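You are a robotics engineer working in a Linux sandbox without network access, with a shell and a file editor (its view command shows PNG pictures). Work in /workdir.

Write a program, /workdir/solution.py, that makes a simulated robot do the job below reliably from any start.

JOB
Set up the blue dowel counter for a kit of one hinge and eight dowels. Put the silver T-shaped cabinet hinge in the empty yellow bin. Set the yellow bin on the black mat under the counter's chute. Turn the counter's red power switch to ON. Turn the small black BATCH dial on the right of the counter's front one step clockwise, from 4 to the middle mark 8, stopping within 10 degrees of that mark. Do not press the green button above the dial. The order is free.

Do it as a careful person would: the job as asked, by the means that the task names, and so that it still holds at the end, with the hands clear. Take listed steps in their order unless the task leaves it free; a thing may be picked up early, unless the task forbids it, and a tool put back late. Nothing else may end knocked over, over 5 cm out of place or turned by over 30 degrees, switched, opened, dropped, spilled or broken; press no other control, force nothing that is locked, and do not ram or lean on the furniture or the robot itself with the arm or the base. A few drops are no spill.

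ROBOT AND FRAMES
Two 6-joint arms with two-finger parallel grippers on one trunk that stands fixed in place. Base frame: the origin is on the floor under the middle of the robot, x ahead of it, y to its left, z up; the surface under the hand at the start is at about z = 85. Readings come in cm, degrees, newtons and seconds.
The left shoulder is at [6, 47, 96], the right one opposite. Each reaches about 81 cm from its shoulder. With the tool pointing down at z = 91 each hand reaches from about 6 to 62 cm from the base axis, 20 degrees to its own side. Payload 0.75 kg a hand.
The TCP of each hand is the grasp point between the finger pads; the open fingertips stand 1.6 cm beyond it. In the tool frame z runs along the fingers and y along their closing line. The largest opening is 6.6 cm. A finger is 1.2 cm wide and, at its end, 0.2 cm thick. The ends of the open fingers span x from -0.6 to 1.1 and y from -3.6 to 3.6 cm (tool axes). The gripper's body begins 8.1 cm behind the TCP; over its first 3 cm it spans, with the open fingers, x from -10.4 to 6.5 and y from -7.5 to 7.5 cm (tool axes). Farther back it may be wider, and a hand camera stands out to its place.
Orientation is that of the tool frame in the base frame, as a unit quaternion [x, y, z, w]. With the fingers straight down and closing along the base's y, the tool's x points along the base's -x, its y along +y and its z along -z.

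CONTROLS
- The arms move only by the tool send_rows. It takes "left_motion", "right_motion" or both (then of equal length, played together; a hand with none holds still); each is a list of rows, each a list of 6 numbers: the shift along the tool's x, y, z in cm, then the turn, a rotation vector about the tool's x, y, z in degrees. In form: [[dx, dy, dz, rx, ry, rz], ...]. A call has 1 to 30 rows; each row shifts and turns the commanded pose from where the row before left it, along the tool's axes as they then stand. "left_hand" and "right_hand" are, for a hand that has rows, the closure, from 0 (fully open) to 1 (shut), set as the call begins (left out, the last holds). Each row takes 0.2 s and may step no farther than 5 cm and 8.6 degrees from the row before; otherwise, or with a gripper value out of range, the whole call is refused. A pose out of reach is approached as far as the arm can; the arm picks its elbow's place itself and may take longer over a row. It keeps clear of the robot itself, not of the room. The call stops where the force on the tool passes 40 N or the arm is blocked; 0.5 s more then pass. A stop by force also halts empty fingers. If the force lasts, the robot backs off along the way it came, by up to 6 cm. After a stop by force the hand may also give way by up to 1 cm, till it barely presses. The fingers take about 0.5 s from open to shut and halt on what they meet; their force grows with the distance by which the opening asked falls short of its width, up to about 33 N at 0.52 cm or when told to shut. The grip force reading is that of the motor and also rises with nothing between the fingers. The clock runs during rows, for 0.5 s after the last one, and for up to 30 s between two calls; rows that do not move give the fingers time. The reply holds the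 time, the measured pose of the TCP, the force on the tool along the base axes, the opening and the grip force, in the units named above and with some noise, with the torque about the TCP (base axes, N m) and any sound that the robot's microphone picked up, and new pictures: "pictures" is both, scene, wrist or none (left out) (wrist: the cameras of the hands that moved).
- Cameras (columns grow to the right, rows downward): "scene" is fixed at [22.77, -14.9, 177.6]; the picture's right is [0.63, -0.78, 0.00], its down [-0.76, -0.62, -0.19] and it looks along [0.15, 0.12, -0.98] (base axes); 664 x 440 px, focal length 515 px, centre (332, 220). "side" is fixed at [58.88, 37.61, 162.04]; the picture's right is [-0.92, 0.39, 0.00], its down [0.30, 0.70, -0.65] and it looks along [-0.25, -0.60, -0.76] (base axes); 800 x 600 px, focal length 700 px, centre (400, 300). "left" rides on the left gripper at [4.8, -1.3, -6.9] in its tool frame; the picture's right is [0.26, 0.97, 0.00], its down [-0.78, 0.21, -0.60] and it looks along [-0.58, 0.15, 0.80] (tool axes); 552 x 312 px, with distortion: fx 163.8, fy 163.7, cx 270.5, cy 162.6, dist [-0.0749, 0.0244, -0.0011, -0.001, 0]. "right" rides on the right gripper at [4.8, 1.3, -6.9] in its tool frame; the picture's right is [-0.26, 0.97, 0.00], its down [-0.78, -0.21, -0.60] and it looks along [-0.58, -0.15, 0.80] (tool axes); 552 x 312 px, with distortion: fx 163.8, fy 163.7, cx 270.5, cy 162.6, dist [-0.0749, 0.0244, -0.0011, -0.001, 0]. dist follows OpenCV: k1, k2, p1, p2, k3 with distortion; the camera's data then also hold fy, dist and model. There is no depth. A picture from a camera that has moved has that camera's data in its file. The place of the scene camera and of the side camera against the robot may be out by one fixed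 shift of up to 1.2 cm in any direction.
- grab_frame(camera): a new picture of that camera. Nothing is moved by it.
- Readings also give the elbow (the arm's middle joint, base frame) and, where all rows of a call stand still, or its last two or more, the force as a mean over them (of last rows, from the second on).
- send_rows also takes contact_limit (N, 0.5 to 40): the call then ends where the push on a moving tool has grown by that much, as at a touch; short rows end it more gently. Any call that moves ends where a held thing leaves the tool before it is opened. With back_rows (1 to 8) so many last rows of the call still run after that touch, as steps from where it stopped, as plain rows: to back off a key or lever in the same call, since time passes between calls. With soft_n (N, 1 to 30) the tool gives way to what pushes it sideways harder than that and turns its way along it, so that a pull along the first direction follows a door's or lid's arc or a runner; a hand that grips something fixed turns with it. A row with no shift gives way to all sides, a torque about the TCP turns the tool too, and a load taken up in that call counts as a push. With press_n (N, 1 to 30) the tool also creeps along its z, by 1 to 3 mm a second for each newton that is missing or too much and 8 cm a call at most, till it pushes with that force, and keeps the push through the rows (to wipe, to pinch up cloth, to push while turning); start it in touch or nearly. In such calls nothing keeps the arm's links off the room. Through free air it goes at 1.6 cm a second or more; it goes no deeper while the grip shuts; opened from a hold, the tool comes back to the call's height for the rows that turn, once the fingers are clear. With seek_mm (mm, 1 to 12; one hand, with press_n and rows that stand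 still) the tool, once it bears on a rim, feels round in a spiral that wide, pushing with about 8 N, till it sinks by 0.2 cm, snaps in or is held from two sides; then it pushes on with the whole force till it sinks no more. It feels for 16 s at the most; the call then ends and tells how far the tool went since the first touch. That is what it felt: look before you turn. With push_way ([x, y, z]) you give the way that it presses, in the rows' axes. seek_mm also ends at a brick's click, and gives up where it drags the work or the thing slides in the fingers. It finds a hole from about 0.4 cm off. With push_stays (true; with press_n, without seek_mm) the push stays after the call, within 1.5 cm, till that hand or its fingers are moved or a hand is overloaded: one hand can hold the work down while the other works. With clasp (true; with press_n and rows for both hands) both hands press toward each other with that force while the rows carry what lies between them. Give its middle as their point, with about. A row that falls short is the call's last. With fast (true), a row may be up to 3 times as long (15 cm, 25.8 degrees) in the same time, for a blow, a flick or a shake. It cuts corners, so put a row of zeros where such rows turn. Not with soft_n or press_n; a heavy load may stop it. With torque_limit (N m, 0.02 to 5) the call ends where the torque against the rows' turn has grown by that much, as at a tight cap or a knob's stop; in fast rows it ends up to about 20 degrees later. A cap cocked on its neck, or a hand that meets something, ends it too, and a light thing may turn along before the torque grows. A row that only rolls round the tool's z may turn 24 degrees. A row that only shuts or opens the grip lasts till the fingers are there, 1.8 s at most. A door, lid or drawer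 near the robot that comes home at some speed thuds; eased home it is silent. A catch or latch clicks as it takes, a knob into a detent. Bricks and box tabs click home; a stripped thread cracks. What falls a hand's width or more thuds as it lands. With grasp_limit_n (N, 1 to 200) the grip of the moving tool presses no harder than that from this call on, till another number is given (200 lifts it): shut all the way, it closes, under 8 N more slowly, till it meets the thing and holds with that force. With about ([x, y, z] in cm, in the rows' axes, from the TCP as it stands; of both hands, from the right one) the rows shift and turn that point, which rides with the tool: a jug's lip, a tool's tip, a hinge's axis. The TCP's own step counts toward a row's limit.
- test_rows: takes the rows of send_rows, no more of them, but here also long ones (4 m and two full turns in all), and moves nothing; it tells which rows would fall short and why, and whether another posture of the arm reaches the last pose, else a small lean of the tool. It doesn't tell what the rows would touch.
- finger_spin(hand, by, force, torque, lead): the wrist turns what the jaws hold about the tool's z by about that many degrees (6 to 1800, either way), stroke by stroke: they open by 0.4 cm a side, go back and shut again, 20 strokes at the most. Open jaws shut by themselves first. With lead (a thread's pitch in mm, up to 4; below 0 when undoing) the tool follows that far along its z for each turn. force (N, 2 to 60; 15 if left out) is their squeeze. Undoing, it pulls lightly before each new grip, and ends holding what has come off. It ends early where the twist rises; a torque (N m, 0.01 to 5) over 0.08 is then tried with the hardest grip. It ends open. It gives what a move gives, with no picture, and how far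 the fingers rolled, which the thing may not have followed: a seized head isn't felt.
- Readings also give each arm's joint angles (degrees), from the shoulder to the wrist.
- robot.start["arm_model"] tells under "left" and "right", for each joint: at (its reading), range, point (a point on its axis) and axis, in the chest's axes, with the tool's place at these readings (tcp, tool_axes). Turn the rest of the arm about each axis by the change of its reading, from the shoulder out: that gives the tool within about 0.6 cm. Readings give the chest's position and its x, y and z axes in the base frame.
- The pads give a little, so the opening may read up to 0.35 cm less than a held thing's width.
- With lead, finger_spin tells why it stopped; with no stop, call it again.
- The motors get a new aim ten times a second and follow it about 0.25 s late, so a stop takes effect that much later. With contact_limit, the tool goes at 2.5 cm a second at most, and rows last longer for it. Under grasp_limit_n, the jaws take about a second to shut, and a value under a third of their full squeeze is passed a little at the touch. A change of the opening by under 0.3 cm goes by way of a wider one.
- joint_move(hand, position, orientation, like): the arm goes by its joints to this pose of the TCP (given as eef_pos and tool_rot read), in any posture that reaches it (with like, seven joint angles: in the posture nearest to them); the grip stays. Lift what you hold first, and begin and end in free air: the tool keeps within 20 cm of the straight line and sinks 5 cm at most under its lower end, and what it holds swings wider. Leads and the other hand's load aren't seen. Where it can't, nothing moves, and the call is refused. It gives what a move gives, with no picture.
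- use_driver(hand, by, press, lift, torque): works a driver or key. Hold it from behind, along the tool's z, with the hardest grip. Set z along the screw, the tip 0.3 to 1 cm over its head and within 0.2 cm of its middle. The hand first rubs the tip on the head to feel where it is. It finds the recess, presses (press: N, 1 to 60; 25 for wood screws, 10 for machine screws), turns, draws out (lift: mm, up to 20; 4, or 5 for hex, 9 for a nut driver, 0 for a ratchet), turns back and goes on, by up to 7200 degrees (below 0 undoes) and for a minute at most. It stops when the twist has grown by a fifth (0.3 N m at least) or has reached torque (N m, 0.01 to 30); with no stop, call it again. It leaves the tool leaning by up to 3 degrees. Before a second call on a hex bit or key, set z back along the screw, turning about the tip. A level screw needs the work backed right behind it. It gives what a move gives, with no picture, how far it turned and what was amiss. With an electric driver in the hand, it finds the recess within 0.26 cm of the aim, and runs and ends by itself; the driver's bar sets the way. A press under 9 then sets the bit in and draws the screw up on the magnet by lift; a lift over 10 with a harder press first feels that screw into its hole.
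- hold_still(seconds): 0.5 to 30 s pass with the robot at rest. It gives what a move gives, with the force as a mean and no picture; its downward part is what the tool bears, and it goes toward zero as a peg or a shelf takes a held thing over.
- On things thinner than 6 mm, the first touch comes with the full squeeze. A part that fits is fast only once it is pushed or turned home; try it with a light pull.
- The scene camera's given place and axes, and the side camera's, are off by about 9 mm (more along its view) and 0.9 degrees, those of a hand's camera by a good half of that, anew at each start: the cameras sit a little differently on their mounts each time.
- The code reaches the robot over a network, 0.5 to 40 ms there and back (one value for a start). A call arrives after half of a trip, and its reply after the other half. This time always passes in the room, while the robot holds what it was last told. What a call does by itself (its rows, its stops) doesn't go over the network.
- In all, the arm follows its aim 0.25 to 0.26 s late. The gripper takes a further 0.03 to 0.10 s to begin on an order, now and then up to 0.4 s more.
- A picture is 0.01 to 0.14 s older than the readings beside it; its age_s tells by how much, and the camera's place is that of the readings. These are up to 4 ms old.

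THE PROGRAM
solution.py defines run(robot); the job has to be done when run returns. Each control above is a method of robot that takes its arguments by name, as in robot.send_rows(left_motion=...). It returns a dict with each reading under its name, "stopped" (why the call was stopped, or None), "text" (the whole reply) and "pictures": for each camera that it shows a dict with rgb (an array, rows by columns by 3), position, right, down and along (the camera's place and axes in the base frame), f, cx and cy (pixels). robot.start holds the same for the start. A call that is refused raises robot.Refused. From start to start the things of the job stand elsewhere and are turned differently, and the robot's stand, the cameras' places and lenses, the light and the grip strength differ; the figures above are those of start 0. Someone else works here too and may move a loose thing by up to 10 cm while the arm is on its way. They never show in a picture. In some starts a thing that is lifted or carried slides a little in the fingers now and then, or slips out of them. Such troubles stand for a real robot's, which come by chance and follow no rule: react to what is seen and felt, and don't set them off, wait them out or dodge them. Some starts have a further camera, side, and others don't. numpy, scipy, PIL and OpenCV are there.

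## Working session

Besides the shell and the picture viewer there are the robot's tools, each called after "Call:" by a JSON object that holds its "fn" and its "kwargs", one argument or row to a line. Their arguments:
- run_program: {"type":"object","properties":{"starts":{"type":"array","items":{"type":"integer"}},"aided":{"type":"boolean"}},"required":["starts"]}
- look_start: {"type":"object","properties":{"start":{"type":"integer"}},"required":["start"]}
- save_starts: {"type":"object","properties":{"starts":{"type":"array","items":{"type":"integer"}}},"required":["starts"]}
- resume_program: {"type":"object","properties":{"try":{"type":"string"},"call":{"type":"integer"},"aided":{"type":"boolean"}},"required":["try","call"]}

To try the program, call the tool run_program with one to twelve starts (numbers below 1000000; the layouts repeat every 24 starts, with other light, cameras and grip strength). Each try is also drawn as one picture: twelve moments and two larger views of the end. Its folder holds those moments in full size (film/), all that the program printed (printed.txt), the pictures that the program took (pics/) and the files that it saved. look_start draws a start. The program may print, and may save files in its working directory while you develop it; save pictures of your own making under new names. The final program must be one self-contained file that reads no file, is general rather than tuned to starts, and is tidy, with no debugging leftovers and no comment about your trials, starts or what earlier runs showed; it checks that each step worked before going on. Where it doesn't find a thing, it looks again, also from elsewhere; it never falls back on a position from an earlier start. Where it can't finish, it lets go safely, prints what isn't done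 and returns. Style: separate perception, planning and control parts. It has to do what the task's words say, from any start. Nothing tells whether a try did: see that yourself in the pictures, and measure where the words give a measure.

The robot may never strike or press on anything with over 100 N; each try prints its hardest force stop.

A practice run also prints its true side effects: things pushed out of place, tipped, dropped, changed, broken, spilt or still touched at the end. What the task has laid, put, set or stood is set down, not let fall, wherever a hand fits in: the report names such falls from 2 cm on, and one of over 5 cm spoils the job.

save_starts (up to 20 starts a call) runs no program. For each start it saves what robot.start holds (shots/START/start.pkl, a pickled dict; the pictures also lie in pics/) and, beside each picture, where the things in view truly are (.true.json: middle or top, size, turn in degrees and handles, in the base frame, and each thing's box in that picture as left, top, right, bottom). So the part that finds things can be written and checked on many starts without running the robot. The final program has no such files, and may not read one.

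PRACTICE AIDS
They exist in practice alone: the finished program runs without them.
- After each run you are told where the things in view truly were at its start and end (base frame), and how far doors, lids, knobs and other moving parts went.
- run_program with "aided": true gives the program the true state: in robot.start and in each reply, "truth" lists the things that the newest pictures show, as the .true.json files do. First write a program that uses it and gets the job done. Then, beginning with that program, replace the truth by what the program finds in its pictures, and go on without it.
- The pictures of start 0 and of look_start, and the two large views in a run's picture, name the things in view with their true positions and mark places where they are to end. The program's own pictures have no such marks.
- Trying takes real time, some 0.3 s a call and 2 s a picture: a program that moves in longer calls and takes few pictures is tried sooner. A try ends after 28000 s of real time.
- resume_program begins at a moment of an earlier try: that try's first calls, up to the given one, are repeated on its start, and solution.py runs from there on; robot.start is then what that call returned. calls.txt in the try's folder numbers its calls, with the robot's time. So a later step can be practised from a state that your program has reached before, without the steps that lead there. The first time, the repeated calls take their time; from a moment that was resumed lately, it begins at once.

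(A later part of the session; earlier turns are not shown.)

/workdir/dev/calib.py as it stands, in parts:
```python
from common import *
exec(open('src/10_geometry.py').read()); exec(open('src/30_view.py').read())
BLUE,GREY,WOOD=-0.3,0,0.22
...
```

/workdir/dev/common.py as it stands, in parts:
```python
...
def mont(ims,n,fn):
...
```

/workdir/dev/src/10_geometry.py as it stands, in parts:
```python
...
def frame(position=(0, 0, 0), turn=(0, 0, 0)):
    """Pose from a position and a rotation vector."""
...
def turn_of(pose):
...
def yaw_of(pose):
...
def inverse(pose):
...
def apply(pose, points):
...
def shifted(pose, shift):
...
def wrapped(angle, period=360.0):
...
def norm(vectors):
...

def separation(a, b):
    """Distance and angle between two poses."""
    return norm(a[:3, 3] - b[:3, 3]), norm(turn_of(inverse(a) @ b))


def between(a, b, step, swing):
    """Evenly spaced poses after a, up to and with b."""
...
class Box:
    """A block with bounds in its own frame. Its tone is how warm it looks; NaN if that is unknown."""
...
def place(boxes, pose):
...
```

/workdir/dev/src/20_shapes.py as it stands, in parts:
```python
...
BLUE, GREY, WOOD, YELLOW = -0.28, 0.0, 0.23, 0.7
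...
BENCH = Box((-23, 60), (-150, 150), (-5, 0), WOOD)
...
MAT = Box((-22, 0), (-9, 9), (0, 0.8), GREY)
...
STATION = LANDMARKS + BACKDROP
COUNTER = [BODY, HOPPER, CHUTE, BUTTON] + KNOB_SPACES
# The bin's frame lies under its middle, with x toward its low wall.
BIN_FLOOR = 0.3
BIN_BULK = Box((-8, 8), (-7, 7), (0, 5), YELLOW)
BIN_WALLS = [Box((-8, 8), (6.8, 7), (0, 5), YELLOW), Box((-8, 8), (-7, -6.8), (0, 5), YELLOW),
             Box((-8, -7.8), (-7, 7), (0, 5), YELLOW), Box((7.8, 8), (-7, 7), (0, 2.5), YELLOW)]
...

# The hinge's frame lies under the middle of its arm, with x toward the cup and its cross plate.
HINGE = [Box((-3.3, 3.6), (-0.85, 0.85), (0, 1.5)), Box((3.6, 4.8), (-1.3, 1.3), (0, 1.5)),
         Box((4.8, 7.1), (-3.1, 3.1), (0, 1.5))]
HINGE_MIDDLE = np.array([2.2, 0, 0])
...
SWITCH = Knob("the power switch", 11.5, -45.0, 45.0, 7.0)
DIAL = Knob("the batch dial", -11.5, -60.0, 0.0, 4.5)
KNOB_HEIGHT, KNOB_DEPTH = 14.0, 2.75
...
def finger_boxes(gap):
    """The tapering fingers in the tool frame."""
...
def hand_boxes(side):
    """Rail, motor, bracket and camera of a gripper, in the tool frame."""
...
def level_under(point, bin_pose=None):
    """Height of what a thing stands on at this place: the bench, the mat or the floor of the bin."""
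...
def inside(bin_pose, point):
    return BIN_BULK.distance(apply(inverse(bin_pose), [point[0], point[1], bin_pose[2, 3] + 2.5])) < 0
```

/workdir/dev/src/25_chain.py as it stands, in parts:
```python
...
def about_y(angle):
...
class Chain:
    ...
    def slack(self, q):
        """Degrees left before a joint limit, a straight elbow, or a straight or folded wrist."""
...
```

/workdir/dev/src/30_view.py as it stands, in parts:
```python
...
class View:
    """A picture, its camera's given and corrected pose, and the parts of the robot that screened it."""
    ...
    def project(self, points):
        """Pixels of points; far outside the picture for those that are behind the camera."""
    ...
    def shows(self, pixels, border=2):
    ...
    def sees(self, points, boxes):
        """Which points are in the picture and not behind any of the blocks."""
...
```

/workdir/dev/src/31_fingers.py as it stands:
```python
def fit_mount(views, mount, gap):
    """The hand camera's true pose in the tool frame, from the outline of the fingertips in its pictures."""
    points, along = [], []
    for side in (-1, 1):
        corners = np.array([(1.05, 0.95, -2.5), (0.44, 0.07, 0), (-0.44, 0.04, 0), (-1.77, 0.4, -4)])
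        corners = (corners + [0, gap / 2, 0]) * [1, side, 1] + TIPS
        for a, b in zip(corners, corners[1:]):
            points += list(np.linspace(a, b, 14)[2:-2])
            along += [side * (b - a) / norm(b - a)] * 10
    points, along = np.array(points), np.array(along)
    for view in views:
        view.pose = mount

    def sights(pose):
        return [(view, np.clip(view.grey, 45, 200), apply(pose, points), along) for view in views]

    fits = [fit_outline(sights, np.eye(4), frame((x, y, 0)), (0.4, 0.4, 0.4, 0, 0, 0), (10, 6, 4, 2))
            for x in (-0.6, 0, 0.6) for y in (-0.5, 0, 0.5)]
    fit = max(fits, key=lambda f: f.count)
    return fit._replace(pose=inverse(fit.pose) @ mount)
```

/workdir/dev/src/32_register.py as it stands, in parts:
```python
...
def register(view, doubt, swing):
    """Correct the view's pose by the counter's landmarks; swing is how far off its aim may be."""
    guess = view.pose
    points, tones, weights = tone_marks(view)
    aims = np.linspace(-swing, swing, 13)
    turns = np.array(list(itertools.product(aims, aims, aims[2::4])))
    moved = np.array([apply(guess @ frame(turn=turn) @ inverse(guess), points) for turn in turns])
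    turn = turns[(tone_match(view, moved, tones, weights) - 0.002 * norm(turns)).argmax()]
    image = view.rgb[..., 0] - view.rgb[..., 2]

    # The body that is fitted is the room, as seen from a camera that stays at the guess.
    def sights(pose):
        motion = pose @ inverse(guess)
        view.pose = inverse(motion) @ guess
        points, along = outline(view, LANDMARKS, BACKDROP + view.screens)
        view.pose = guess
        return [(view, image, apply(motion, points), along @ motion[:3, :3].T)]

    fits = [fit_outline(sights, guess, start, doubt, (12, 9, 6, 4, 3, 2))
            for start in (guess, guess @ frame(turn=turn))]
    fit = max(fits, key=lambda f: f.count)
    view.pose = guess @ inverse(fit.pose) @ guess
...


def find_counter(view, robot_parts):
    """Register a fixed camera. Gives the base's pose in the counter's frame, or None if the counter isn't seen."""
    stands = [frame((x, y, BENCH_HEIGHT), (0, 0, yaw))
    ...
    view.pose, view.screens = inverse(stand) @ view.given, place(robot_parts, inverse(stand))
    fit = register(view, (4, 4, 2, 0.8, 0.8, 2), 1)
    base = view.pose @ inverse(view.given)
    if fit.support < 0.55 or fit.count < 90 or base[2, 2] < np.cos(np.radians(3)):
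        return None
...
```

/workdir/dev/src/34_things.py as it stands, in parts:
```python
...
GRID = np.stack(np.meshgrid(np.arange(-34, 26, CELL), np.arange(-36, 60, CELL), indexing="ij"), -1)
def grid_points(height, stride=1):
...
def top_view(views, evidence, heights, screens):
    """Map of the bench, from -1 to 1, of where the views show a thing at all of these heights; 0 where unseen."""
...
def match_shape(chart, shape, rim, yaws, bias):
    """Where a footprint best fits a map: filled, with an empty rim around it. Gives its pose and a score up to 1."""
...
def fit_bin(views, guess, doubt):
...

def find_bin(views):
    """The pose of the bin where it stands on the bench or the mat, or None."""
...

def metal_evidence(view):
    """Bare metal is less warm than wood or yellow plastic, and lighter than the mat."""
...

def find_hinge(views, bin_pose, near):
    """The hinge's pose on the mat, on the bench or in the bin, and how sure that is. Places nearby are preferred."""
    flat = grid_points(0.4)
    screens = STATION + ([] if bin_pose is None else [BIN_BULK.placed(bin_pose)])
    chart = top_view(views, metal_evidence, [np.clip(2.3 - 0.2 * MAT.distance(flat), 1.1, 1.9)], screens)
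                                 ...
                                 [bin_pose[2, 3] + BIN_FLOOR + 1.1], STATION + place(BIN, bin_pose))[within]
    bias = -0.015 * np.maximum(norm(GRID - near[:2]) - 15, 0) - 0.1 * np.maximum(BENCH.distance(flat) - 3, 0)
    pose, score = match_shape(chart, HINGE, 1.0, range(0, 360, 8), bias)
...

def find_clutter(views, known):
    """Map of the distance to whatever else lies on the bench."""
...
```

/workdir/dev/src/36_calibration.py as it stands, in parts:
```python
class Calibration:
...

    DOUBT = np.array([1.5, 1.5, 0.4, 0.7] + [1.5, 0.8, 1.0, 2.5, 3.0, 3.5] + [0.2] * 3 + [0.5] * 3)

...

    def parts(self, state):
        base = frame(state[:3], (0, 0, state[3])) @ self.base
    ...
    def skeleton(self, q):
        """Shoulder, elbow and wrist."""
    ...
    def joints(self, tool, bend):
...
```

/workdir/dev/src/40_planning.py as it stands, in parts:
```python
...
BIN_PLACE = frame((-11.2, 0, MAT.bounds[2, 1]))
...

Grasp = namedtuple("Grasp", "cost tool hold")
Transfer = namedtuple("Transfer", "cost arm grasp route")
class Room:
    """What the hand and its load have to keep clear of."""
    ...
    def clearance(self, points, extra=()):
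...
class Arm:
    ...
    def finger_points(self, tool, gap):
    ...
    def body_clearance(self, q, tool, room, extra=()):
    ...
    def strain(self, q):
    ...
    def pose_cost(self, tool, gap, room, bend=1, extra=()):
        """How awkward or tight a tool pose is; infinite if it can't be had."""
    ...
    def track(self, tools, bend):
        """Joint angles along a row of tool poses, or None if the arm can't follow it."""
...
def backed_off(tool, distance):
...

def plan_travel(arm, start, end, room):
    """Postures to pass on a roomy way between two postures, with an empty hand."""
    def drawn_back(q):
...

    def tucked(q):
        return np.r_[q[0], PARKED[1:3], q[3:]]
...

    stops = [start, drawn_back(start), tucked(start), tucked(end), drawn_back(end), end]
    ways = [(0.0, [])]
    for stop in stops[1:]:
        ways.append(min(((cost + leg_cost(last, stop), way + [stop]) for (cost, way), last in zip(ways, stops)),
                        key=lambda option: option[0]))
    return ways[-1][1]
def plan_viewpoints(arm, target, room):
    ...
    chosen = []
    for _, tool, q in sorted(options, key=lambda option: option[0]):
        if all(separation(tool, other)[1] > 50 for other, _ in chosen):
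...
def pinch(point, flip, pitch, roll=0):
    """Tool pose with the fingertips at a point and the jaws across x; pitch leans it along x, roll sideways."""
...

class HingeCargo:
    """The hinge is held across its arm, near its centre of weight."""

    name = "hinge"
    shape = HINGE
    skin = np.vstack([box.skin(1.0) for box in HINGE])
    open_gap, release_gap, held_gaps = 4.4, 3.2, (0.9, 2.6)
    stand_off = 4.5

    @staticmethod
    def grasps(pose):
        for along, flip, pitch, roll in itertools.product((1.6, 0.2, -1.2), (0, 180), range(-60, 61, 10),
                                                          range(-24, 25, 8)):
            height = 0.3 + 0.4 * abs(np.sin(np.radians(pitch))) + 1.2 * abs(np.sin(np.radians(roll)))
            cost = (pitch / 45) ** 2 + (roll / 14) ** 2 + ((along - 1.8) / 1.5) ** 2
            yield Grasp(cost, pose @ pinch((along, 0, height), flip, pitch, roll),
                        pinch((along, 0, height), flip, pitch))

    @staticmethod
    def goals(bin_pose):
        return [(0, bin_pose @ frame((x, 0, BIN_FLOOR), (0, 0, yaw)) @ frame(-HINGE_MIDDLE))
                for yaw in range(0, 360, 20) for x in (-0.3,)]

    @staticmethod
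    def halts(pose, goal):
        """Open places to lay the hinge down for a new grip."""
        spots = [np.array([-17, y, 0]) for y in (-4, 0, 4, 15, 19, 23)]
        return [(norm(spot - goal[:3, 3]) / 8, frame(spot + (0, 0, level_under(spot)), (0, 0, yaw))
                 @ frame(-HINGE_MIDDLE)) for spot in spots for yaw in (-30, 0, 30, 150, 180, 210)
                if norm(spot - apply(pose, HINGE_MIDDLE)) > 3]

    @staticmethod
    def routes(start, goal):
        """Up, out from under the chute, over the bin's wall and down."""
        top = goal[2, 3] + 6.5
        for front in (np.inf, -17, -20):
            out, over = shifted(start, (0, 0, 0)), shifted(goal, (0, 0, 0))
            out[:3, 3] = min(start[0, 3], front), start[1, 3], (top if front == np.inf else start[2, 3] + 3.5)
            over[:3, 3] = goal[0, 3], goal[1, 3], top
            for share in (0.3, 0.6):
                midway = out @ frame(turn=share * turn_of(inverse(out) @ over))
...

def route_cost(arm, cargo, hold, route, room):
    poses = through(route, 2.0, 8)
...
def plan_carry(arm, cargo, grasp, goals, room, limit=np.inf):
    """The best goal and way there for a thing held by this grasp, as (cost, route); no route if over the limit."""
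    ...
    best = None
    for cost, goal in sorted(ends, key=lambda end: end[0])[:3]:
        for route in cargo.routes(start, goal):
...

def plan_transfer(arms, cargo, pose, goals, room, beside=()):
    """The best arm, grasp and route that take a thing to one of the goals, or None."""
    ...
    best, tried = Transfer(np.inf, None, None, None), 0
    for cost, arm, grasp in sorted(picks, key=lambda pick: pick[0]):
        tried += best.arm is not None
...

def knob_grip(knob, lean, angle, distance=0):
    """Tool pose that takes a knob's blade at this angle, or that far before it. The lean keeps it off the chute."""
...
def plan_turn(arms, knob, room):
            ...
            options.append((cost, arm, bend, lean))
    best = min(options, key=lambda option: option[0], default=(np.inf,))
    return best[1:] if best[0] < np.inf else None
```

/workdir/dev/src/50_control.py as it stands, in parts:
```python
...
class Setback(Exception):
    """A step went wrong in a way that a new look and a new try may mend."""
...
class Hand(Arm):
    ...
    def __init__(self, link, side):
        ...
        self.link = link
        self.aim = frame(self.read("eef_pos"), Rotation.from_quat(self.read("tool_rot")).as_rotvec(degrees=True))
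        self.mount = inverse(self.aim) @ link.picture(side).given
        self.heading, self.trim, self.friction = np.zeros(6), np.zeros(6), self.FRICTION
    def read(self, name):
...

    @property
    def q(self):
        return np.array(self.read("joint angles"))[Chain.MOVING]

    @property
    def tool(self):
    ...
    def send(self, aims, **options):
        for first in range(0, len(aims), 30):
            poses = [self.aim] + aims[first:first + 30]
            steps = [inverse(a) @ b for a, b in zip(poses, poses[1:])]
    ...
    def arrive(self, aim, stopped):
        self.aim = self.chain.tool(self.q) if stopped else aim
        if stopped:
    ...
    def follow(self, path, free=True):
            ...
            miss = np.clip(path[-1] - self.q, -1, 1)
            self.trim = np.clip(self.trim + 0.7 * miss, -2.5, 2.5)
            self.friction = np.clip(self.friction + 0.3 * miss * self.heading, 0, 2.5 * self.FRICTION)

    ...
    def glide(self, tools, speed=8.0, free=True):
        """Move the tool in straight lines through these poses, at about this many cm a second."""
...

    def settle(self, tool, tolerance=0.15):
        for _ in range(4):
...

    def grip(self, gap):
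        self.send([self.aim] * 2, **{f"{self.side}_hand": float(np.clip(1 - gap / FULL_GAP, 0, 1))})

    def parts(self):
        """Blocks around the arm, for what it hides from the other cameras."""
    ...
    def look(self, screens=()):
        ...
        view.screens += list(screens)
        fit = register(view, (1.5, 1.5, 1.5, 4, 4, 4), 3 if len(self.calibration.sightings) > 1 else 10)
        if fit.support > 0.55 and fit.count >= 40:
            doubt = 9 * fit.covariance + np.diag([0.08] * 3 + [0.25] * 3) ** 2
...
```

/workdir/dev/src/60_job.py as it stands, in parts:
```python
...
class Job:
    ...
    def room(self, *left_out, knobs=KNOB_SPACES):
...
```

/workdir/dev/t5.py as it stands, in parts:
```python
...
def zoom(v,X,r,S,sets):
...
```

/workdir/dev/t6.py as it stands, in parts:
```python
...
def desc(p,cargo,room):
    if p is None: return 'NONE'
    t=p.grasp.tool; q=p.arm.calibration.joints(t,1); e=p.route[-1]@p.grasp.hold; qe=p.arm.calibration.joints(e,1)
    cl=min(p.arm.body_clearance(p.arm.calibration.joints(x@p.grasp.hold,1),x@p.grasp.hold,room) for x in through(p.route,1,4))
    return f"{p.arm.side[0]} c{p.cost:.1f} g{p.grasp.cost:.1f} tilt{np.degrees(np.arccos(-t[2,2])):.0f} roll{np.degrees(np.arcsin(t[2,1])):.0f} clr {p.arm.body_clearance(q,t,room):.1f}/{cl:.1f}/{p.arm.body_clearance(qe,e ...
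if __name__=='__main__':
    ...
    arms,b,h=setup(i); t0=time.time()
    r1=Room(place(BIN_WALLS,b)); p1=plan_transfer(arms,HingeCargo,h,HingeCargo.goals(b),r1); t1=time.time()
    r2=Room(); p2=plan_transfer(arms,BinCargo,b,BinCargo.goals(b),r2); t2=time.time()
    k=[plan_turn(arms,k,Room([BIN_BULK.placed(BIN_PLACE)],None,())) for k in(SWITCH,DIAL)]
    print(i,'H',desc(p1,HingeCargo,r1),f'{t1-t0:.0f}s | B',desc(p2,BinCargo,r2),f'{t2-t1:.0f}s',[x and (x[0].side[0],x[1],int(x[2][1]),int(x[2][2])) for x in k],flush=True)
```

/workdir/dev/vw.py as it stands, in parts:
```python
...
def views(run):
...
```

View /workdir/dev/m0.jpg

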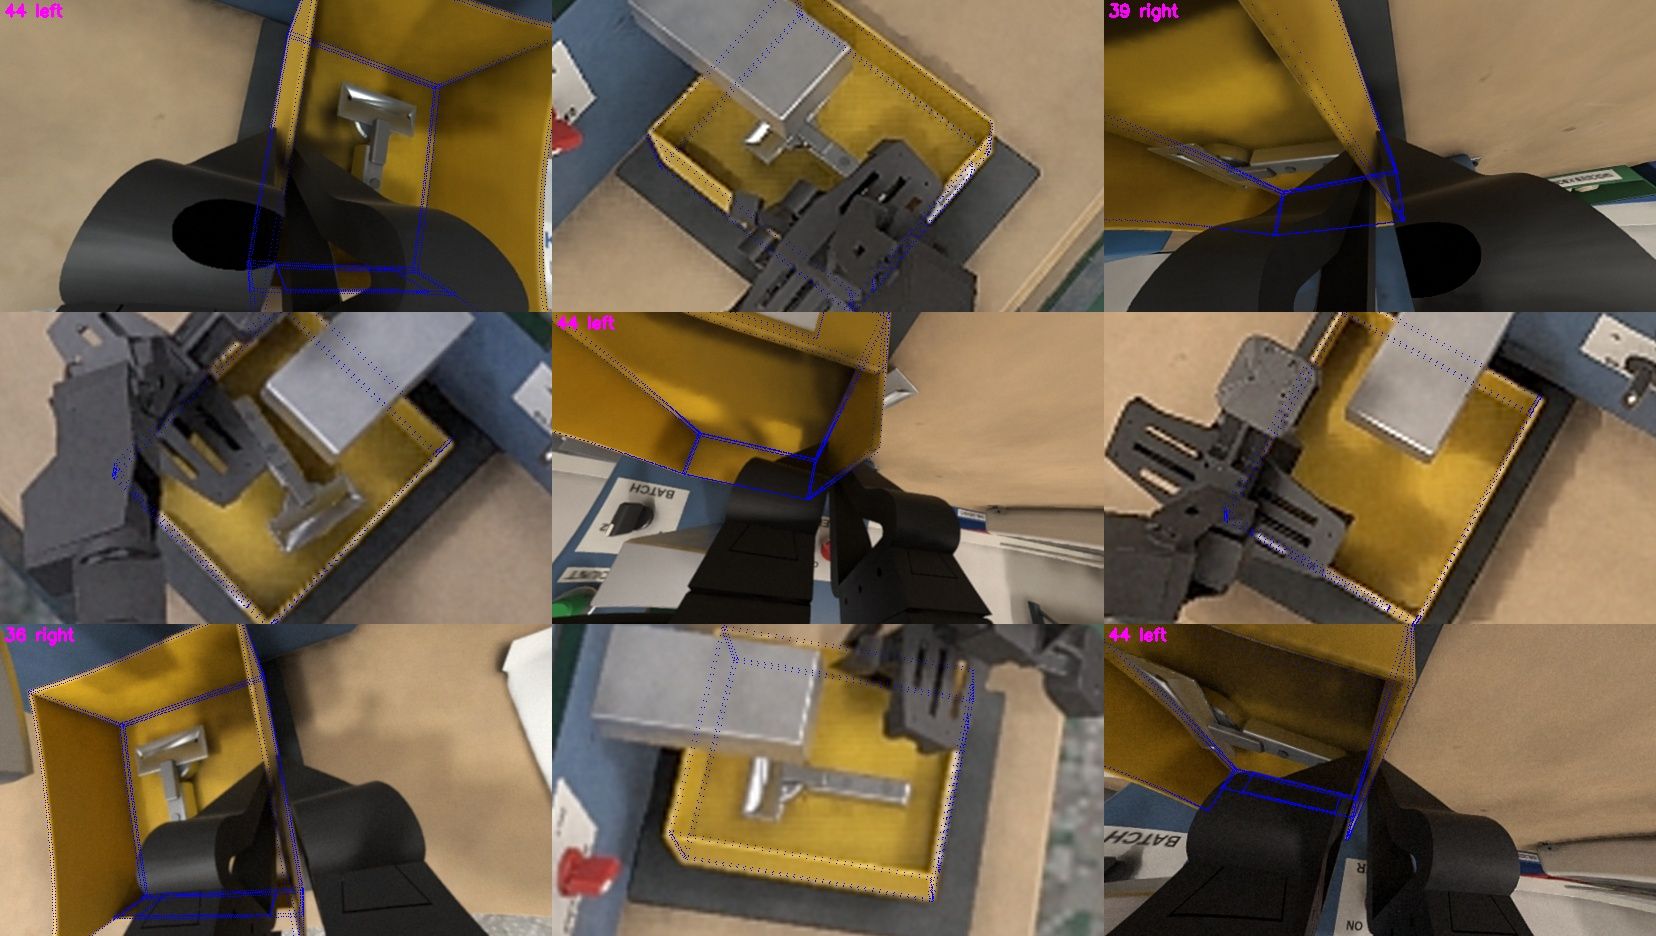

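```bash
cd /workdir/dev; python - <<'EOF'
def edit(p,*pairs):
    s=open(p).read()
    for a,b in pairs:
        if isinstance(a,tuple):
            i=s.index(a[0]); j=s.index(a[1],i) if a[1] else len(s); s=s[:i]+b+s[j:]
        else:
            assert s.count(a)==1,(p,a,s.count(a)); s=s.replace(a,b)
    open(p,'w').write(s)
import inspect
open('ed.py','w').write('''def edit(p,*pairs):
    s=open(p).read()
    for a,b in pairs:
        if isinstance(a,tuple):
            i=s.index(a[0]); j=s.index(a[1],i) if a[1] else len(s); s=s[:i]+b+s[j:]
        else:
            assert s.count(a)==1,(p,a,s.count(a)); s=s.replace(a,b)
    open(p,'w').write(s)
''')
edit('src/20_shapes.py',
 (('BIN_FLOOR = 0.3',"# The hinge's frame"),'''BIN_FLOOR = 0.4
BIN_BULK = Box((-8, 8), (-7, 7), (0, 5), YELLOW)
BIN_SIDES = [Box((-8, 8), (6.8, 7), (0, 5), YELLOW), Box((-8, 8), (-7, -6.8), (0, 5), YELLOW),
             Box((-8, -7.8), (-7, 7), (0, 5), YELLOW), Box((7.8, 8), (-7, 7), (0, 5), YELLOW)]
BIN_LOW_WALL = Box((7.8, 8), (-7, 7), (0, 2.5), YELLOW)
BIN_LABEL = Box((8, 8.05), (-5, 5), (-0.1, 2.3))
BIN = BIN_SIDES[:3] + [BIN_LOW_WALL, BIN_LABEL, Box((-8, 8), (-7, 7), (0, BIN_FLOOR), YELLOW)]

'''),
 ('0.0, 4.5)','0.0, 5.5)'),
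 ('''bin_pose[2, 3] + 2.5])) < 0

''','''bin_pose[2, 3] + 2.5])) < 0


def holds_hinge(bin_pose, hinge):
    return all(inside(bin_pose, apply(hinge, HINGE_MIDDLE + (reach, 0, 0))) for reach in (-3.5, 3.5))

'''))
edit('src/31_fingers.py',
 ('''frame((x, y, 0)), (0.4, 0.4, 0.4, 0, 0, 0), (10, 6, 4, 2))
            for x in (-0.6, 0, 0.6) for y in (-0.5, 0, 0.5)]''','''frame(shift), (0.5, 0.5, 0.6, 0, 0, 0), (10, 6, 4, 2))
            for shift in itertools.product((-0.7, 0, 0.7), repeat=3)]'''))
edit('src/32_register.py',
 ('aims[2::4]','aims[::3]'),
 ('''def find_counter(view, robot_parts):
    """Register a fixed camera. Gives the base's pose in the counter's frame, or None if the counter isn't seen."""''',
  '''def find_counter(view, robot_parts, sway):
    """The base's pose in the counter's frame, or None if it isn't seen. The camera's aim may be off by sway."""'''),
 ('(4, 4, 2, 0.8, 0.8, 2), 1)','(4, 4, 2, sway, sway, sway + 1.2), 1.5 * sway)'),
 ('np.radians(3))','np.radians(1.5 + 2 * sway))'))
edit('src/34_things.py',
 (('def find_bin(views):','def metal_evidence'),'''def find_bin(views, last):
    """The pose of the bin where it stands on the bench or the mat, or None. Where it was last is tried as well."""
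    chart = top_view(views, yellowness, [1.0, 3.5], STATION)
    pose, score = match_shape(chart, [BIN_BULK], 1.5, range(0, 180, 6), 0)
    pose[2, 3] = level_under(pose[:3, 3])
    guesses = [(1.0, pose @ frame(turn=(0, 0, yaw))) for yaw in (0, 90, 180, 270) if score > 0.3]
    if last is not None:
        guesses.append((1.1, shifted(last, (0, 0, level_under(last[:3, 3]) - last[2, 3]))))
    fits = [(favour, fit_bin(views, guess, (1.5, 1.5, 0, 0, 0, 6))) for favour, guess in guesses]
    ranked = [(favour * fit.count, fit.pose) for favour, fit in fits if fit.count > 25 and fit.support > 0.35]
    return max(ranked, key=first, default=(0, None))[1]


'''),
 ('''def find_hinge(views, bin_pose, near):
    """The hinge's pose on the mat, on the bench or in the bin, and how sure that is. Places nearby are preferred."""
    flat = grid_points(0.4)
''','''def find_hinge(views, bin_pose, last):
    """The hinge's pose on the mat, on the bench or in the bin, or None. Where it was last, a part of it will do."""
    flat = grid_points(0.4)
    away = norm(GRID - (MAT.bounds[:2].mean(1) if last is None else last[:2, 3]))
    bias = 0.12 * (away < 1.5) * (last is not None) - 0.015 * np.clip(away - 20, 0, 12)
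    bias -= 0.1 * np.maximum(BENCH.distance(flat) - 3, 0)
'''),
 (("    bias = -0.015 * np.maximum(norm(GRID - near","def find_clutter"),'''        bias[within] = np.maximum(bias[within], 0) + 0.15
    pose, score = match_shape(chart, HINGE, 1.0, range(0, 360, 8), bias)
    pose[2, 3] = level_under(apply(pose, HINGE_MIDDLE), bin_pose)
    return pose if score > 0.45 else None


'''))
edit('src/10_geometry.py',
 ('''def separation(''','''def first(option):
    return option[0]


def separation('''))
edit('src/36_calibration.py',('[1.5, 0.8, 1.0, 2.5, 3.0, 3.5]','[1.5, 0.8, 1.0, 4.0, 3.0, 4.0]'))
edit('src/40_planning.py',
 (('def plan_travel','    def tucked(q):'),'''def drawn_back(arm, q):
    """A posture with the hand higher and farther from the counter, if the arm has one."""
    tool = arm.calibration.tool(q)
    home = arm.calibration.skeleton(q)[0] - tool[:3, 3]
    for shift in (5 * home / norm(home) + (-6, 0, 6), (-3, 0, 6), 3 * home / norm(home) + (0, 0, 4)):
        back = arm.calibration.joints(shifted(tool, shift), q[4])
        if arm.strain(back) < np.inf and np.abs(back - q).max() < 60:
            return back
    return q


def plan_retreat(arm, q, gap, distance, room):
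    """Where to draw the opened fingers, keeping them in their own plane."""
    tool, options = arm.calibration.tool(q), []
    for angle, length in itertools.product(range(-75, 76, 15), (distance, 0.6 * distance, 0.2 * distance)):
        way = between(tool, tool @ frame(about_y(angle) @ (0, 0, -length)), 1.5, 10)
        path = arm.track(way, q[4])
        if path and way[-1][2, 3] > tool[2, 3] - 1:
            free = np.array([arm.body_clearance(*place_on_way, room) for place_on_way in zip(path, way)])
            free[-1] = min(free[-1], 2 * room.clearance(arm.finger_points(way[-1], gap)))
            options.append(((angle / 20) ** 2 + 2 * (distance - length) + 3 * (np.maximum(1.5 - free, 0) ** 2).sum(),
                            way[-1]))
    return min(options, key=first, default=(0, tool))[1]


def plan_travel(arm, start, end, room):
    """Postures to pass on a roomy way between two postures, with an empty hand."""
'''),
 ('drawn_back(start), tucked(start), tucked(end), drawn_back(end)','drawn_back(arm, start), tucked(start), tucked(end), drawn_back(arm, end)'),
 ('''zip(ways, stops)),
                        key=lambda option: option[0]))''','''zip(ways, stops)),
                        key=first))'''),
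 ('sorted(options, key=lambda option: option[0])','sorted(options, key=first)'),
 ('key=lambda end: end[0]','key=first'),('key=lambda pick: pick[0]','key=first'),
 ('min(options, key=lambda option: option[0], default','min(options, key=first, default'),
 (('class HingeCargo','def route_cost'),'''class HingeCargo:
    """The hinge is held across its arm, near its centre of weight, with the fingertips down on the ground."""

    name, shape, period = "the hinge", HINGE, 360
    skin = np.vstack([box.skin(1.0) for box in HINGE])
    open_gap, release_gap, held_gaps = 3.8, 3.2, (0.9, 2.6)
    stand_off, sink = 4.5, 0.65

    @staticmethod
    def grasps(pose):
        for along, flip, pitch, roll in itertools.product((1.6, 0.2, -1.2), (0, 180), range(-60, 61, 10),
                                                          range(-24, 25, 8)):
            height = 0.35 + 0.4 * abs(np.sin(np.radians(pitch))) + 1.2 * abs(np.sin(np.radians(roll)))
            cost = (pitch / 45) ** 2 + (roll / 14) ** 2 + ((along - 1.8) / 1.5) ** 2
            yield Grasp(cost, pose @ pinch((along, 0, height), flip, pitch, roll),
                        pinch((along, 0, 0.35), flip, pitch))

    @staticmethod
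    def goals(bin_pose):
        return [(0, bin_pose @ frame((0, 0, BIN_FLOOR), (0, 0, yaw)) @ frame(-HINGE_MIDDLE))
                for yaw in range(0, 360, 20)]

    @staticmethod
    def halts():
        """Open places on and beside the mat to lay it down for a new grip."""
        spots = [(cost, np.array([-17.5, y, 0])) for cost, y in ((0, 4), (0.5, 0), (1, -4), (1, 15), (1.5, 21))]
        return [(cost + abs(yaw) / 30, frame(spot + (0, 0, level_under(spot)), (0, 0, yaw + half))
                 @ frame(-HINGE_MIDDLE)) for cost, spot in spots for yaw in range(-50, 51, 25) for half in (0, 180)]

    @staticmethod
    def routes(start, goal):
        """Out from under the chute, then just over the ground or over the bin's wall."""
        for top, front, share in itertools.product(goal[2, 3] + np.array([2.4, 6.2]), (np.inf, -17, -20), (0.3, 0.6)):
            up, over = shifted(start, (0, 0, min(1.5, top - start[2, 3]))), shifted(goal, (0, 0, top - goal[2, 3]))
            out = shifted(up, (min(0, front - up[0, 3]), 0, (top - up[2, 3]) * (1.3 - 2 * share)))
            midway = out @ frame(turn=share * turn_of(inverse(out) @ over))
            midway[:3, 3] += share * (over - out)[:3, 3]
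            midway[[0, 2], 3] = min(midway[0, 3], front), top
            yield [start, up, out, midway, over, goal]
            yield [start, up, shifted(out, (0, 0, top - out[2, 3])), midway, over, goal]


class BinCargo:
    """The bin is held near the middle of a long wall."""

    name, shape, period = "the bin", BIN_SIDES, 180
    skin = BIN_BULK.skin(2.0)
    open_gap, release_gap, held_gaps = 4.2, 2.4, (0.08, 0.9)
    stand_off, sink = 7.0, 0.0

    @staticmethod
    def grasps(pose):
        for wall, along, flip, pitch in itertools.product((-6.9, 6.9), (0, -1.5, 1.5, -3, 3), (0, 180),
                                                          range(-56, 57, 8)):
            hold = pinch((along, wall, 2.2), flip, pitch)
            yield Grasp((pitch / 50) ** 2 + (along / 1.7) ** 2, pose @ hold, hold)

    @staticmethod
    def goals(_):
        return [(cost, BIN_PLACE @ frame(turn=(0, 0, yaw + half)))
                for cost, yaw in ((0, 0), (2, -6), (2, 6), (6, 90)) for half in (0, 180)]

    @staticmethod
    def halts():
        """Places beside the mat to set it down for a new grip."""
        return [((y - 19) / 6 + abs(yaw) / 30, frame((x, y, 0), (0, 0, yaw + half)))
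                for x in (-11, -15) for y in (20, 24, 28, 32) for yaw in range(-50, 51, 25) for half in (0, 180)]

    @staticmethod
    def routes(start, goal):
        """Just over the bench and the mat, away from the counter while it turns."""
        top = MAT.bounds[2, 1] + 1.9
        up, over = (shifted(pose, (0, 0, top - pose[2, 3])) for pose in (start, goal))
        yield [start, up, over, goal]
        for front, share in itertools.product((-13.5, -16, -19), (0, 0.4)):
            out = shifted(up, (front - up[0, 3], share * (over[1, 3] - up[1, 3]), 0))
            yield [start, up, out, shifted(over, (min(0, front - over[0, 3]), 0, 0)), over, goal]


def nearest_twin(cargo, pose, like):
    """Of the poses in which a symmetric thing takes up the same room, the one that is turned most like another."""
    turn = yaw_of(like) - yaw_of(pose)
    return pose @ frame(turn=(0, 0, turn - wrapped(turn, cargo.period)))


def has_moved(cargo, before, now, leeway):
    distance, angle = separation(before, nearest_twin(cargo, now, before))
    return distance > leeway or angle > 8 * leeway


'''),
 (('def plan_transfer','def knob_grip'),'''def plan_transfer(arms, cargo, pose, goals, room):
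    """The best arm, grasp and route that take a thing to one of the goals; its cost is infinite if there is none."""
    near = place(cargo.shape, pose)
    picks = []
    for arm, grasp in itertools.product(arms, cargo.grasps(pose)):
        cost = grasp.cost + arm.pose_cost(grasp.tool, cargo.open_gap, room, extra=near)
        if cost < np.inf:
            cost += 0.5 * arm.pose_cost(backed_off(grasp.tool, cargo.stand_off), cargo.open_gap, room)
        if cost < np.inf:
            picks.append((cost, arm, grasp))
    best, tried = Transfer(np.inf, None, None, None), 0
    for cost, arm, grasp in sorted(picks, key=first):
        tried += best.arm is not None
        if cost + 1 > best.cost or tried > 40:
            break
        rest, route = plan_carry(arm, cargo, grasp, goals, room, best.cost - cost)
        if route:
            best = Transfer(cost + rest, arm, grasp, route)
    return best


def plan_move(arms, cargo, pose, goals, room):
    """A transfer to a goal or, where that is tight or out of reach, to a halt from which a new grip does better."""
    best = plan_transfer(arms, cargo, pose, goals, room)
    halts = [halt for halt in cargo.halts() if has_moved(cargo, pose, halt[1], 2.5)]
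    for _ in range(6):
        if best.cost < EASY_ENOUGH:
            break
        stage = plan_transfer(arms, cargo, pose, halts, room)
        if stage.cost + 2 >= best.cost:
            break
        total = stage.cost + plan_transfer(arms, cargo, stage.route[-1], goals, room).cost
        best = min(best, stage._replace(cost=total), key=first)
        halts = [halt for halt in halts if halt[1] is not stage.route[-1]]
    return best


'''),
 ('''Grasp = namedtuple''','''EASY_ENOUGH = 9.0

# A grasp has the tool's pose at the pick, and its pose in the frame of the thing once that is held.
Grasp = namedtuple'''))
edit('src/50_control.py',
 ('''        self.aim = frame(self.read("eef_pos"), Rotation.from_quat(self.read("tool_rot")).as_rotvec(degrees=True))
''','''        self.aim = self.read_pose()
'''),
 ('''    @property
    def q(self):''','''    def read_pose(self):
        return frame(self.read("eef_pos"), Rotation.from_quat(self.read("tool_rot")).as_rotvec(degrees=True))

    @property
    def q(self):'''),
 ('''        for first in range(0, len(aims), 30):
            poses = [self.aim] + aims[first:first + 30]''','''        for index in range(0, len(aims), 30):
            poses = [self.aim] + aims[index:index + 30]'''),
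 ('self.chain.tool(self.q) if stopped','self.read_pose() if stopped'),
 ('0.7 * miss','0.55 * miss'),('0.3 * miss','0.15 * miss'),
 (('    def settle(','    def grip('),'''    def settle(self, tool):
        for _ in range(4):
            distance, angle = separation(self.tool, tool)
            if distance < 0.25 and angle < 1.5:
                return
            self.glide([tool], 4)
        if separation(self.tool, tool)[0] > 0.8:
            raise Setback(f"the {self.side} hand didn't get to its place")

    def posture(self, tool, bend=1):
        q = self.calibration.joints(tool, bend)
        if q is None or self.chain.slack(q) < -3:
            raise Setback(f"the {self.side} arm doesn't reach the planned place")
        return q

'''),
 ('''    def parts(self):''','''    def holds(self, cargo):
        return cargo.held_gaps[0] < self.gap < cargo.held_gaps[1]

    def carry(self, cargo, hold, poses):
        self.glide([pose @ hold for pose in poses], 6)
        if not self.holds(cargo):
            raise Setback(f"{cargo.name} is no longer in the fingers")

    def lower(self, tool):
        """Bring a held thing gently down until it bears on the ground."""
        self.glide([shifted(tool, (0, 0, self.tool[2, 3] - tool[2, 3])), shifted(tool, (0, 0, 1))], 4, free=False)
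        self.glide([shifted(tool, (0, 0, -0.2))], 2, free=False)

    def let_go(self, gap, distance, room):
        self.grip(gap)
        self.glide([plan_retreat(self, self.q, gap, distance, room)], 5)

    def parts(self):'''),
 ('else 10)','else 14)'),('fit.support > 0.55 and fit.count >= 40','fit.support > 0.6 and fit.count >= 25'),
 ('3 if len(self.calibration.sightings) > 1','3 if self.calibration.ready'))
edit('src/36_calibration.py',('''    def parts(self, state):''','''    @property
    def ready(self):
        return len(self.sightings) >= 2

    def parts(self, state):'''))
edit('t6.py',("if p is None:","if p.arm is None:"),("r1=Room(place(BIN_WALLS,b)); p1=plan_transfer(","r1=Room(place(BIN_SIDES,b)); p1=plan_move("),("p2=plan_transfer(","p2=plan_move("),
 ("yaw{wrapped(yaw_of(p.route[-1]),180):.0f}","to {p.route[-1][:2,3].round(0)} {wrapped(yaw_of(p.route[-1]),180):.0f}"),(",[x and (x[0].side[0],x[1],int(x[2][1]),int(x[2][2])) for x in k]",""))
EOF
export OMP_NUM_THREADS=1 OPENBLAS_NUM_THREADS=1; python t6.py 0 > o0.txt 2>&1 & python t6.py 1 > o1.txt 2>&1; wait; cat o0.txt o1.txt | sort -n
```

```text
0 H l c8.7 g2.9 tilt34 roll-16 clr 2.0/1.8/2.4 sl 13/36 rot41 to [-9. 24.] -10 3s | B r c3.0 g0.6 tilt40 roll-0 clr 3.1/3.1/3.2 sl 13/27 rot10 to [-11.   0.] 0 1s
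1 H NONE 1s | B l c3.6 g1.0 tilt24 roll0 clr 7.5/2.0/2.0 sl 23/26 rot12 to [-11.   0.] 0 1s
2 H r c8.3 g1.5 tilt25 roll-16 clr 1.6/1.0/3.7 sl 40/21 rot88 to [-15.  22.] 27 2s | B r c7.1 g1.0 tilt24 roll0 clr 4.6/1.2/1.2 sl 25/43 rot127 to [-11.   0.] 0 1s
3 H r c14.0 g2.3 tilt41 roll-8 clr 0.9/1.2/3.3 sl 9/31 rot65 to [-20.   4.] 0 15s | B l c6.8 g1.0 tilt24 roll0 clr 3.1/1.2/1.2 sl 30/26 rot89 to [-11.   0.] 0 1s
4 H l c3.4 g0.8 tilt31 roll8 clr 3.9/2.6/2.6 sl 15/30 rot8 to [-19.  24.] 6 2s | B l c3.2 g0.4 tilt32 roll0 clr 5.4/1.8/1.9 sl 24/30 rot6 to [-11.   0.] 0 1s
5 H l c5.2 g3.0 tilt24 roll-24 clr 2.8/2.8/4.0 sl 35/26 rot32 to [-2. 28.] 81 11s | B l c6.5 g1.0 tilt24 roll0 clr 7.1/1.2/1.2 sl 32/26 rot59 to [-11.   0.] 0 1s
6 H r c20.2 g0.8 tilt40 roll-0 clr 2.2/1.9/2.1 sl 35/36 rot3 to [-20.   4.] 0 35s | B r c8.2 g1.2 tilt32 roll0 clr 5.8/1.4/1.4 sl 14/26 rot60 to [-11.   0.] 0 1s
7 H l c6.5 g1.8 tilt34 roll16 clr 2.7/2.0/2.6 sl 14/34 rot70 to [-15.  28.] 34 3s | B r c2.4 g0.6 tilt40 roll0 clr 3.1/3.1/3.2 sl 19/27 rot34 to [-11.   0.] 0 1s
8 H l c6.8 g2.6 tilt25 roll-16 clr 3.2/2.2/2.2 sl 34/35 rot91 to [-7. 28.] -79 8s | B l c6.6 g1.0 tilt24 roll0 clr 5.6/1.2/1.2 sl 23/28 rot79 to [-11.   0.] 0 1s
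9 H l c5.9 g0.5 tilt30 roll0 clr 3.6/2.6/2.6 sl 15/36 rot17 to [-13.  19.] -1 5s | B l c1.6 g0.6 tilt40 roll-0 clr 3.1/3.1/3.2 sl 29/28 rot1 to [-11.   0.] 0 1s
10 H l c10.4 g1.9 tilt31 roll-8 clr 1.3/0.8/2.6 sl 14/34 rot50 to [-12.  23.] 10 11s | B l c6.4 g1.0 tilt24 roll0 clr 5.3/1.2/1.2 sl 40/28 rot70 to [-11.   0.] 0 1s
11 H l c3.4 g0.5 tilt21 roll8 clr 3.1/3.1/3.6 sl 32/33 rot51 to [-8. 21.] 0 7s | B l c5.5 g0.4 tilt32 roll0 clr 5.4/1.3/1.3 sl 18/19 rot20 to [-11.   0.] 0 1s
12 H l c2.5 g0.2 tilt20 roll0 clr 4.1/3.2/3.7 sl 24/35 rot14 to [-11.  30.] 6 3s | B l c4.6 g1.0 tilt24 roll-0 clr 7.5/2.0/2.0 sl 26/26 rot86 to [-11.   0.] 0 1s
13 H r c2.6 g0.2 tilt20 roll-0 clr 2.9/2.7/3.4 sl 29/28 rot19 to [-20.   4.] 0 4s | B l c2.0 g0.6 tilt40 roll-0 clr 3.1/3.1/3.2 sl 33/28 rot14 to [-11.   0.] 0 1s
14 H l c6.5 g1.6 tilt30 roll0 clr 2.6/2.3/2.6 sl 13/33 rot32 to [-7. 24.] -15 3s | B r c7.6 g1.2 tilt32 roll0 clr 5.8/1.4/1.4 sl 18/38 rot65 to [-11.   0.] 0 1s
15 H l c3.6 g0.2 tilt20 roll0 clr 4.3/3.6/3.6 sl 21/38 rot61 to [-2. 32.] 26 4s | B l c6.2 g1.0 tilt24 roll0 clr 7.1/1.2/1.2 sl 33/26 rot34 to [-11.   0.] 0 1s
16 H l c5.5 g1.8 tilt34 roll16 clr 2.4/1.9/2.6 sl 18/36 rot24 to [-13.  20.] 38 2s | B l c2.0 g0.6 tilt40 roll-0 clr 3.1/3.1/3.2 sl 46/31 rot38 to [-11.   0.] 0 1s
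17 H l c4.8 g0.5 tilt21 roll8 clr 2.2/2.0/3.6 sl 29/37 rot12 to [-16.  28.] -72 4s | B l c4.1 g0.4 tilt32 roll0 clr 5.4/1.8/1.9 sl 30/40 rot88 to [-11.   0.] 0 1s
18 H r c7.2 g1.1 tilt41 roll-8 clr 1.8/2.3/2.9 sl 16/22 rot36 to [-20.   4.] 0 4s | B l c8.3 g0.4 tilt32 roll-0 clr 5.4/1.8/1.9 sl 18/10 rot68 to [-11.   0.] 0 1s
19 H r c12.3 g1.5 tilt25 roll16 clr 1.0/1.3/1.3 sl 38/29 rot21 to [-10.  22.] 20 13s | B r c3.4 g0.6 tilt40 roll-0 clr 2.3/2.3/3.2 sl 19/16 rot20 to [-11.   0.] 0 1s
20 H r c8.3 g2.9 tilt34 roll16 clr 2.4/2.8/2.9 sl 20/35 rot33 to [-20.   4.] 0 6s | B r c2.5 g0.6 tilt40 roll0 clr 3.1/3.1/3.2 sl 15/31 rot2 to [-11.   0.] 0 1s
21 H l c5.2 g1.9 tilt31 roll-8 clr 2.7/2.6/2.6 sl 21/31 rot53 to [-17.  32.] 11 5s | B l c5.5 g1.0 tilt24 roll0 clr 7.4/2.0/2.0 sl 21/26 rot111 to [-11.   0.] 0 1s
22 H r c5.7 g1.1 tilt41 roll-8 clr 2.8/2.6/3.3 sl 39/30 rot116 to [-20.   4.] 0 10s | B l c6.0 g1.0 tilt24 roll0 clr 7.1/1.2/1.2 sl 26/26 rot17 to [-11.   0.] 0 1s
23 H r c17.5 g1.9 tilt40 roll0 clr 0.8/1.2/2.0 sl 24/13 rot99 to [-15.   4.] 0 60s | B l c7.2 g1.0 tilt24 roll0 clr 3.3/1.2/1.2 sl 35/28 rot65 to [-11.   0.] 0 1s
```

```bash
cd /workdir/dev; cat > t13.py <<'EOF'
from vw import *
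C=[]
for run in ['005_start4']+[f'006_start{i}' for i in (0,2,5,6,7,10,19,20)]:
    for v in views(run):
        if v.name in('scene','side') and len(v.screens)==30 and v.n>5:
            for k,h in((0,'left'),(15,'right')):
                t=v.screens[k].pose; c=apply(t,(-1,0,-10))
                if t[2,3]<20 and v.shows(v.project(c),110) and v.sees(c[None],COUNTER)[0]:
                    d=(v.eye-c)@t[:3,:3]; C.append((d/norm(d),v.focal[0]/norm(d),v,t,h,run))
ims=[]
for ax in ((1,0,0),(-1,0,0),(0,1,0),(0,-1,0)):
    for d,res,v,t,h,run in sorted(C,key=lambda c:-(c[0]@ax+c[1]/40))[:2]:
        g=v.readings[h+'_finger_gap']; print(run,v.n,h,d.round(2),round(res),g)
        v2=View.__new__(View); v2.__dict__=dict(v.__dict__); v2.rgb=255*(v.rgb/255)**.7
        ims.append(zoom(v2,apply(t,(-1,0,-10)),14,450,[(place(hand_boxes(h),t),(255,0,0)),(place(finger_boxes(g),t),(0,255,0))]))
mont(ims,4,'m0.jpg')
EOF
python t13.py
```

```text
006_start20 36 left [0.97 0.07 0.24] 8 3.4
005_start4 41 left [ 0.82 -0.41 -0.41] 8 3.38
006_start20 42 left [-0.98 -0.19 -0.08] 10 1.07
006_start19 58 right [-0.99 -0.02  0.12] 8 1.08
006_start0 52 right [-0.2   0.97  0.13] 9 1.06
005_start4 56 left [-0.15  0.99  0.06] 7 1.08
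006_start10 32 left [ 0.31 -0.76 -0.57] 10 1.63
006_start10 36 left [ 0.35 -0.74 -0.57] 10 3.19
```

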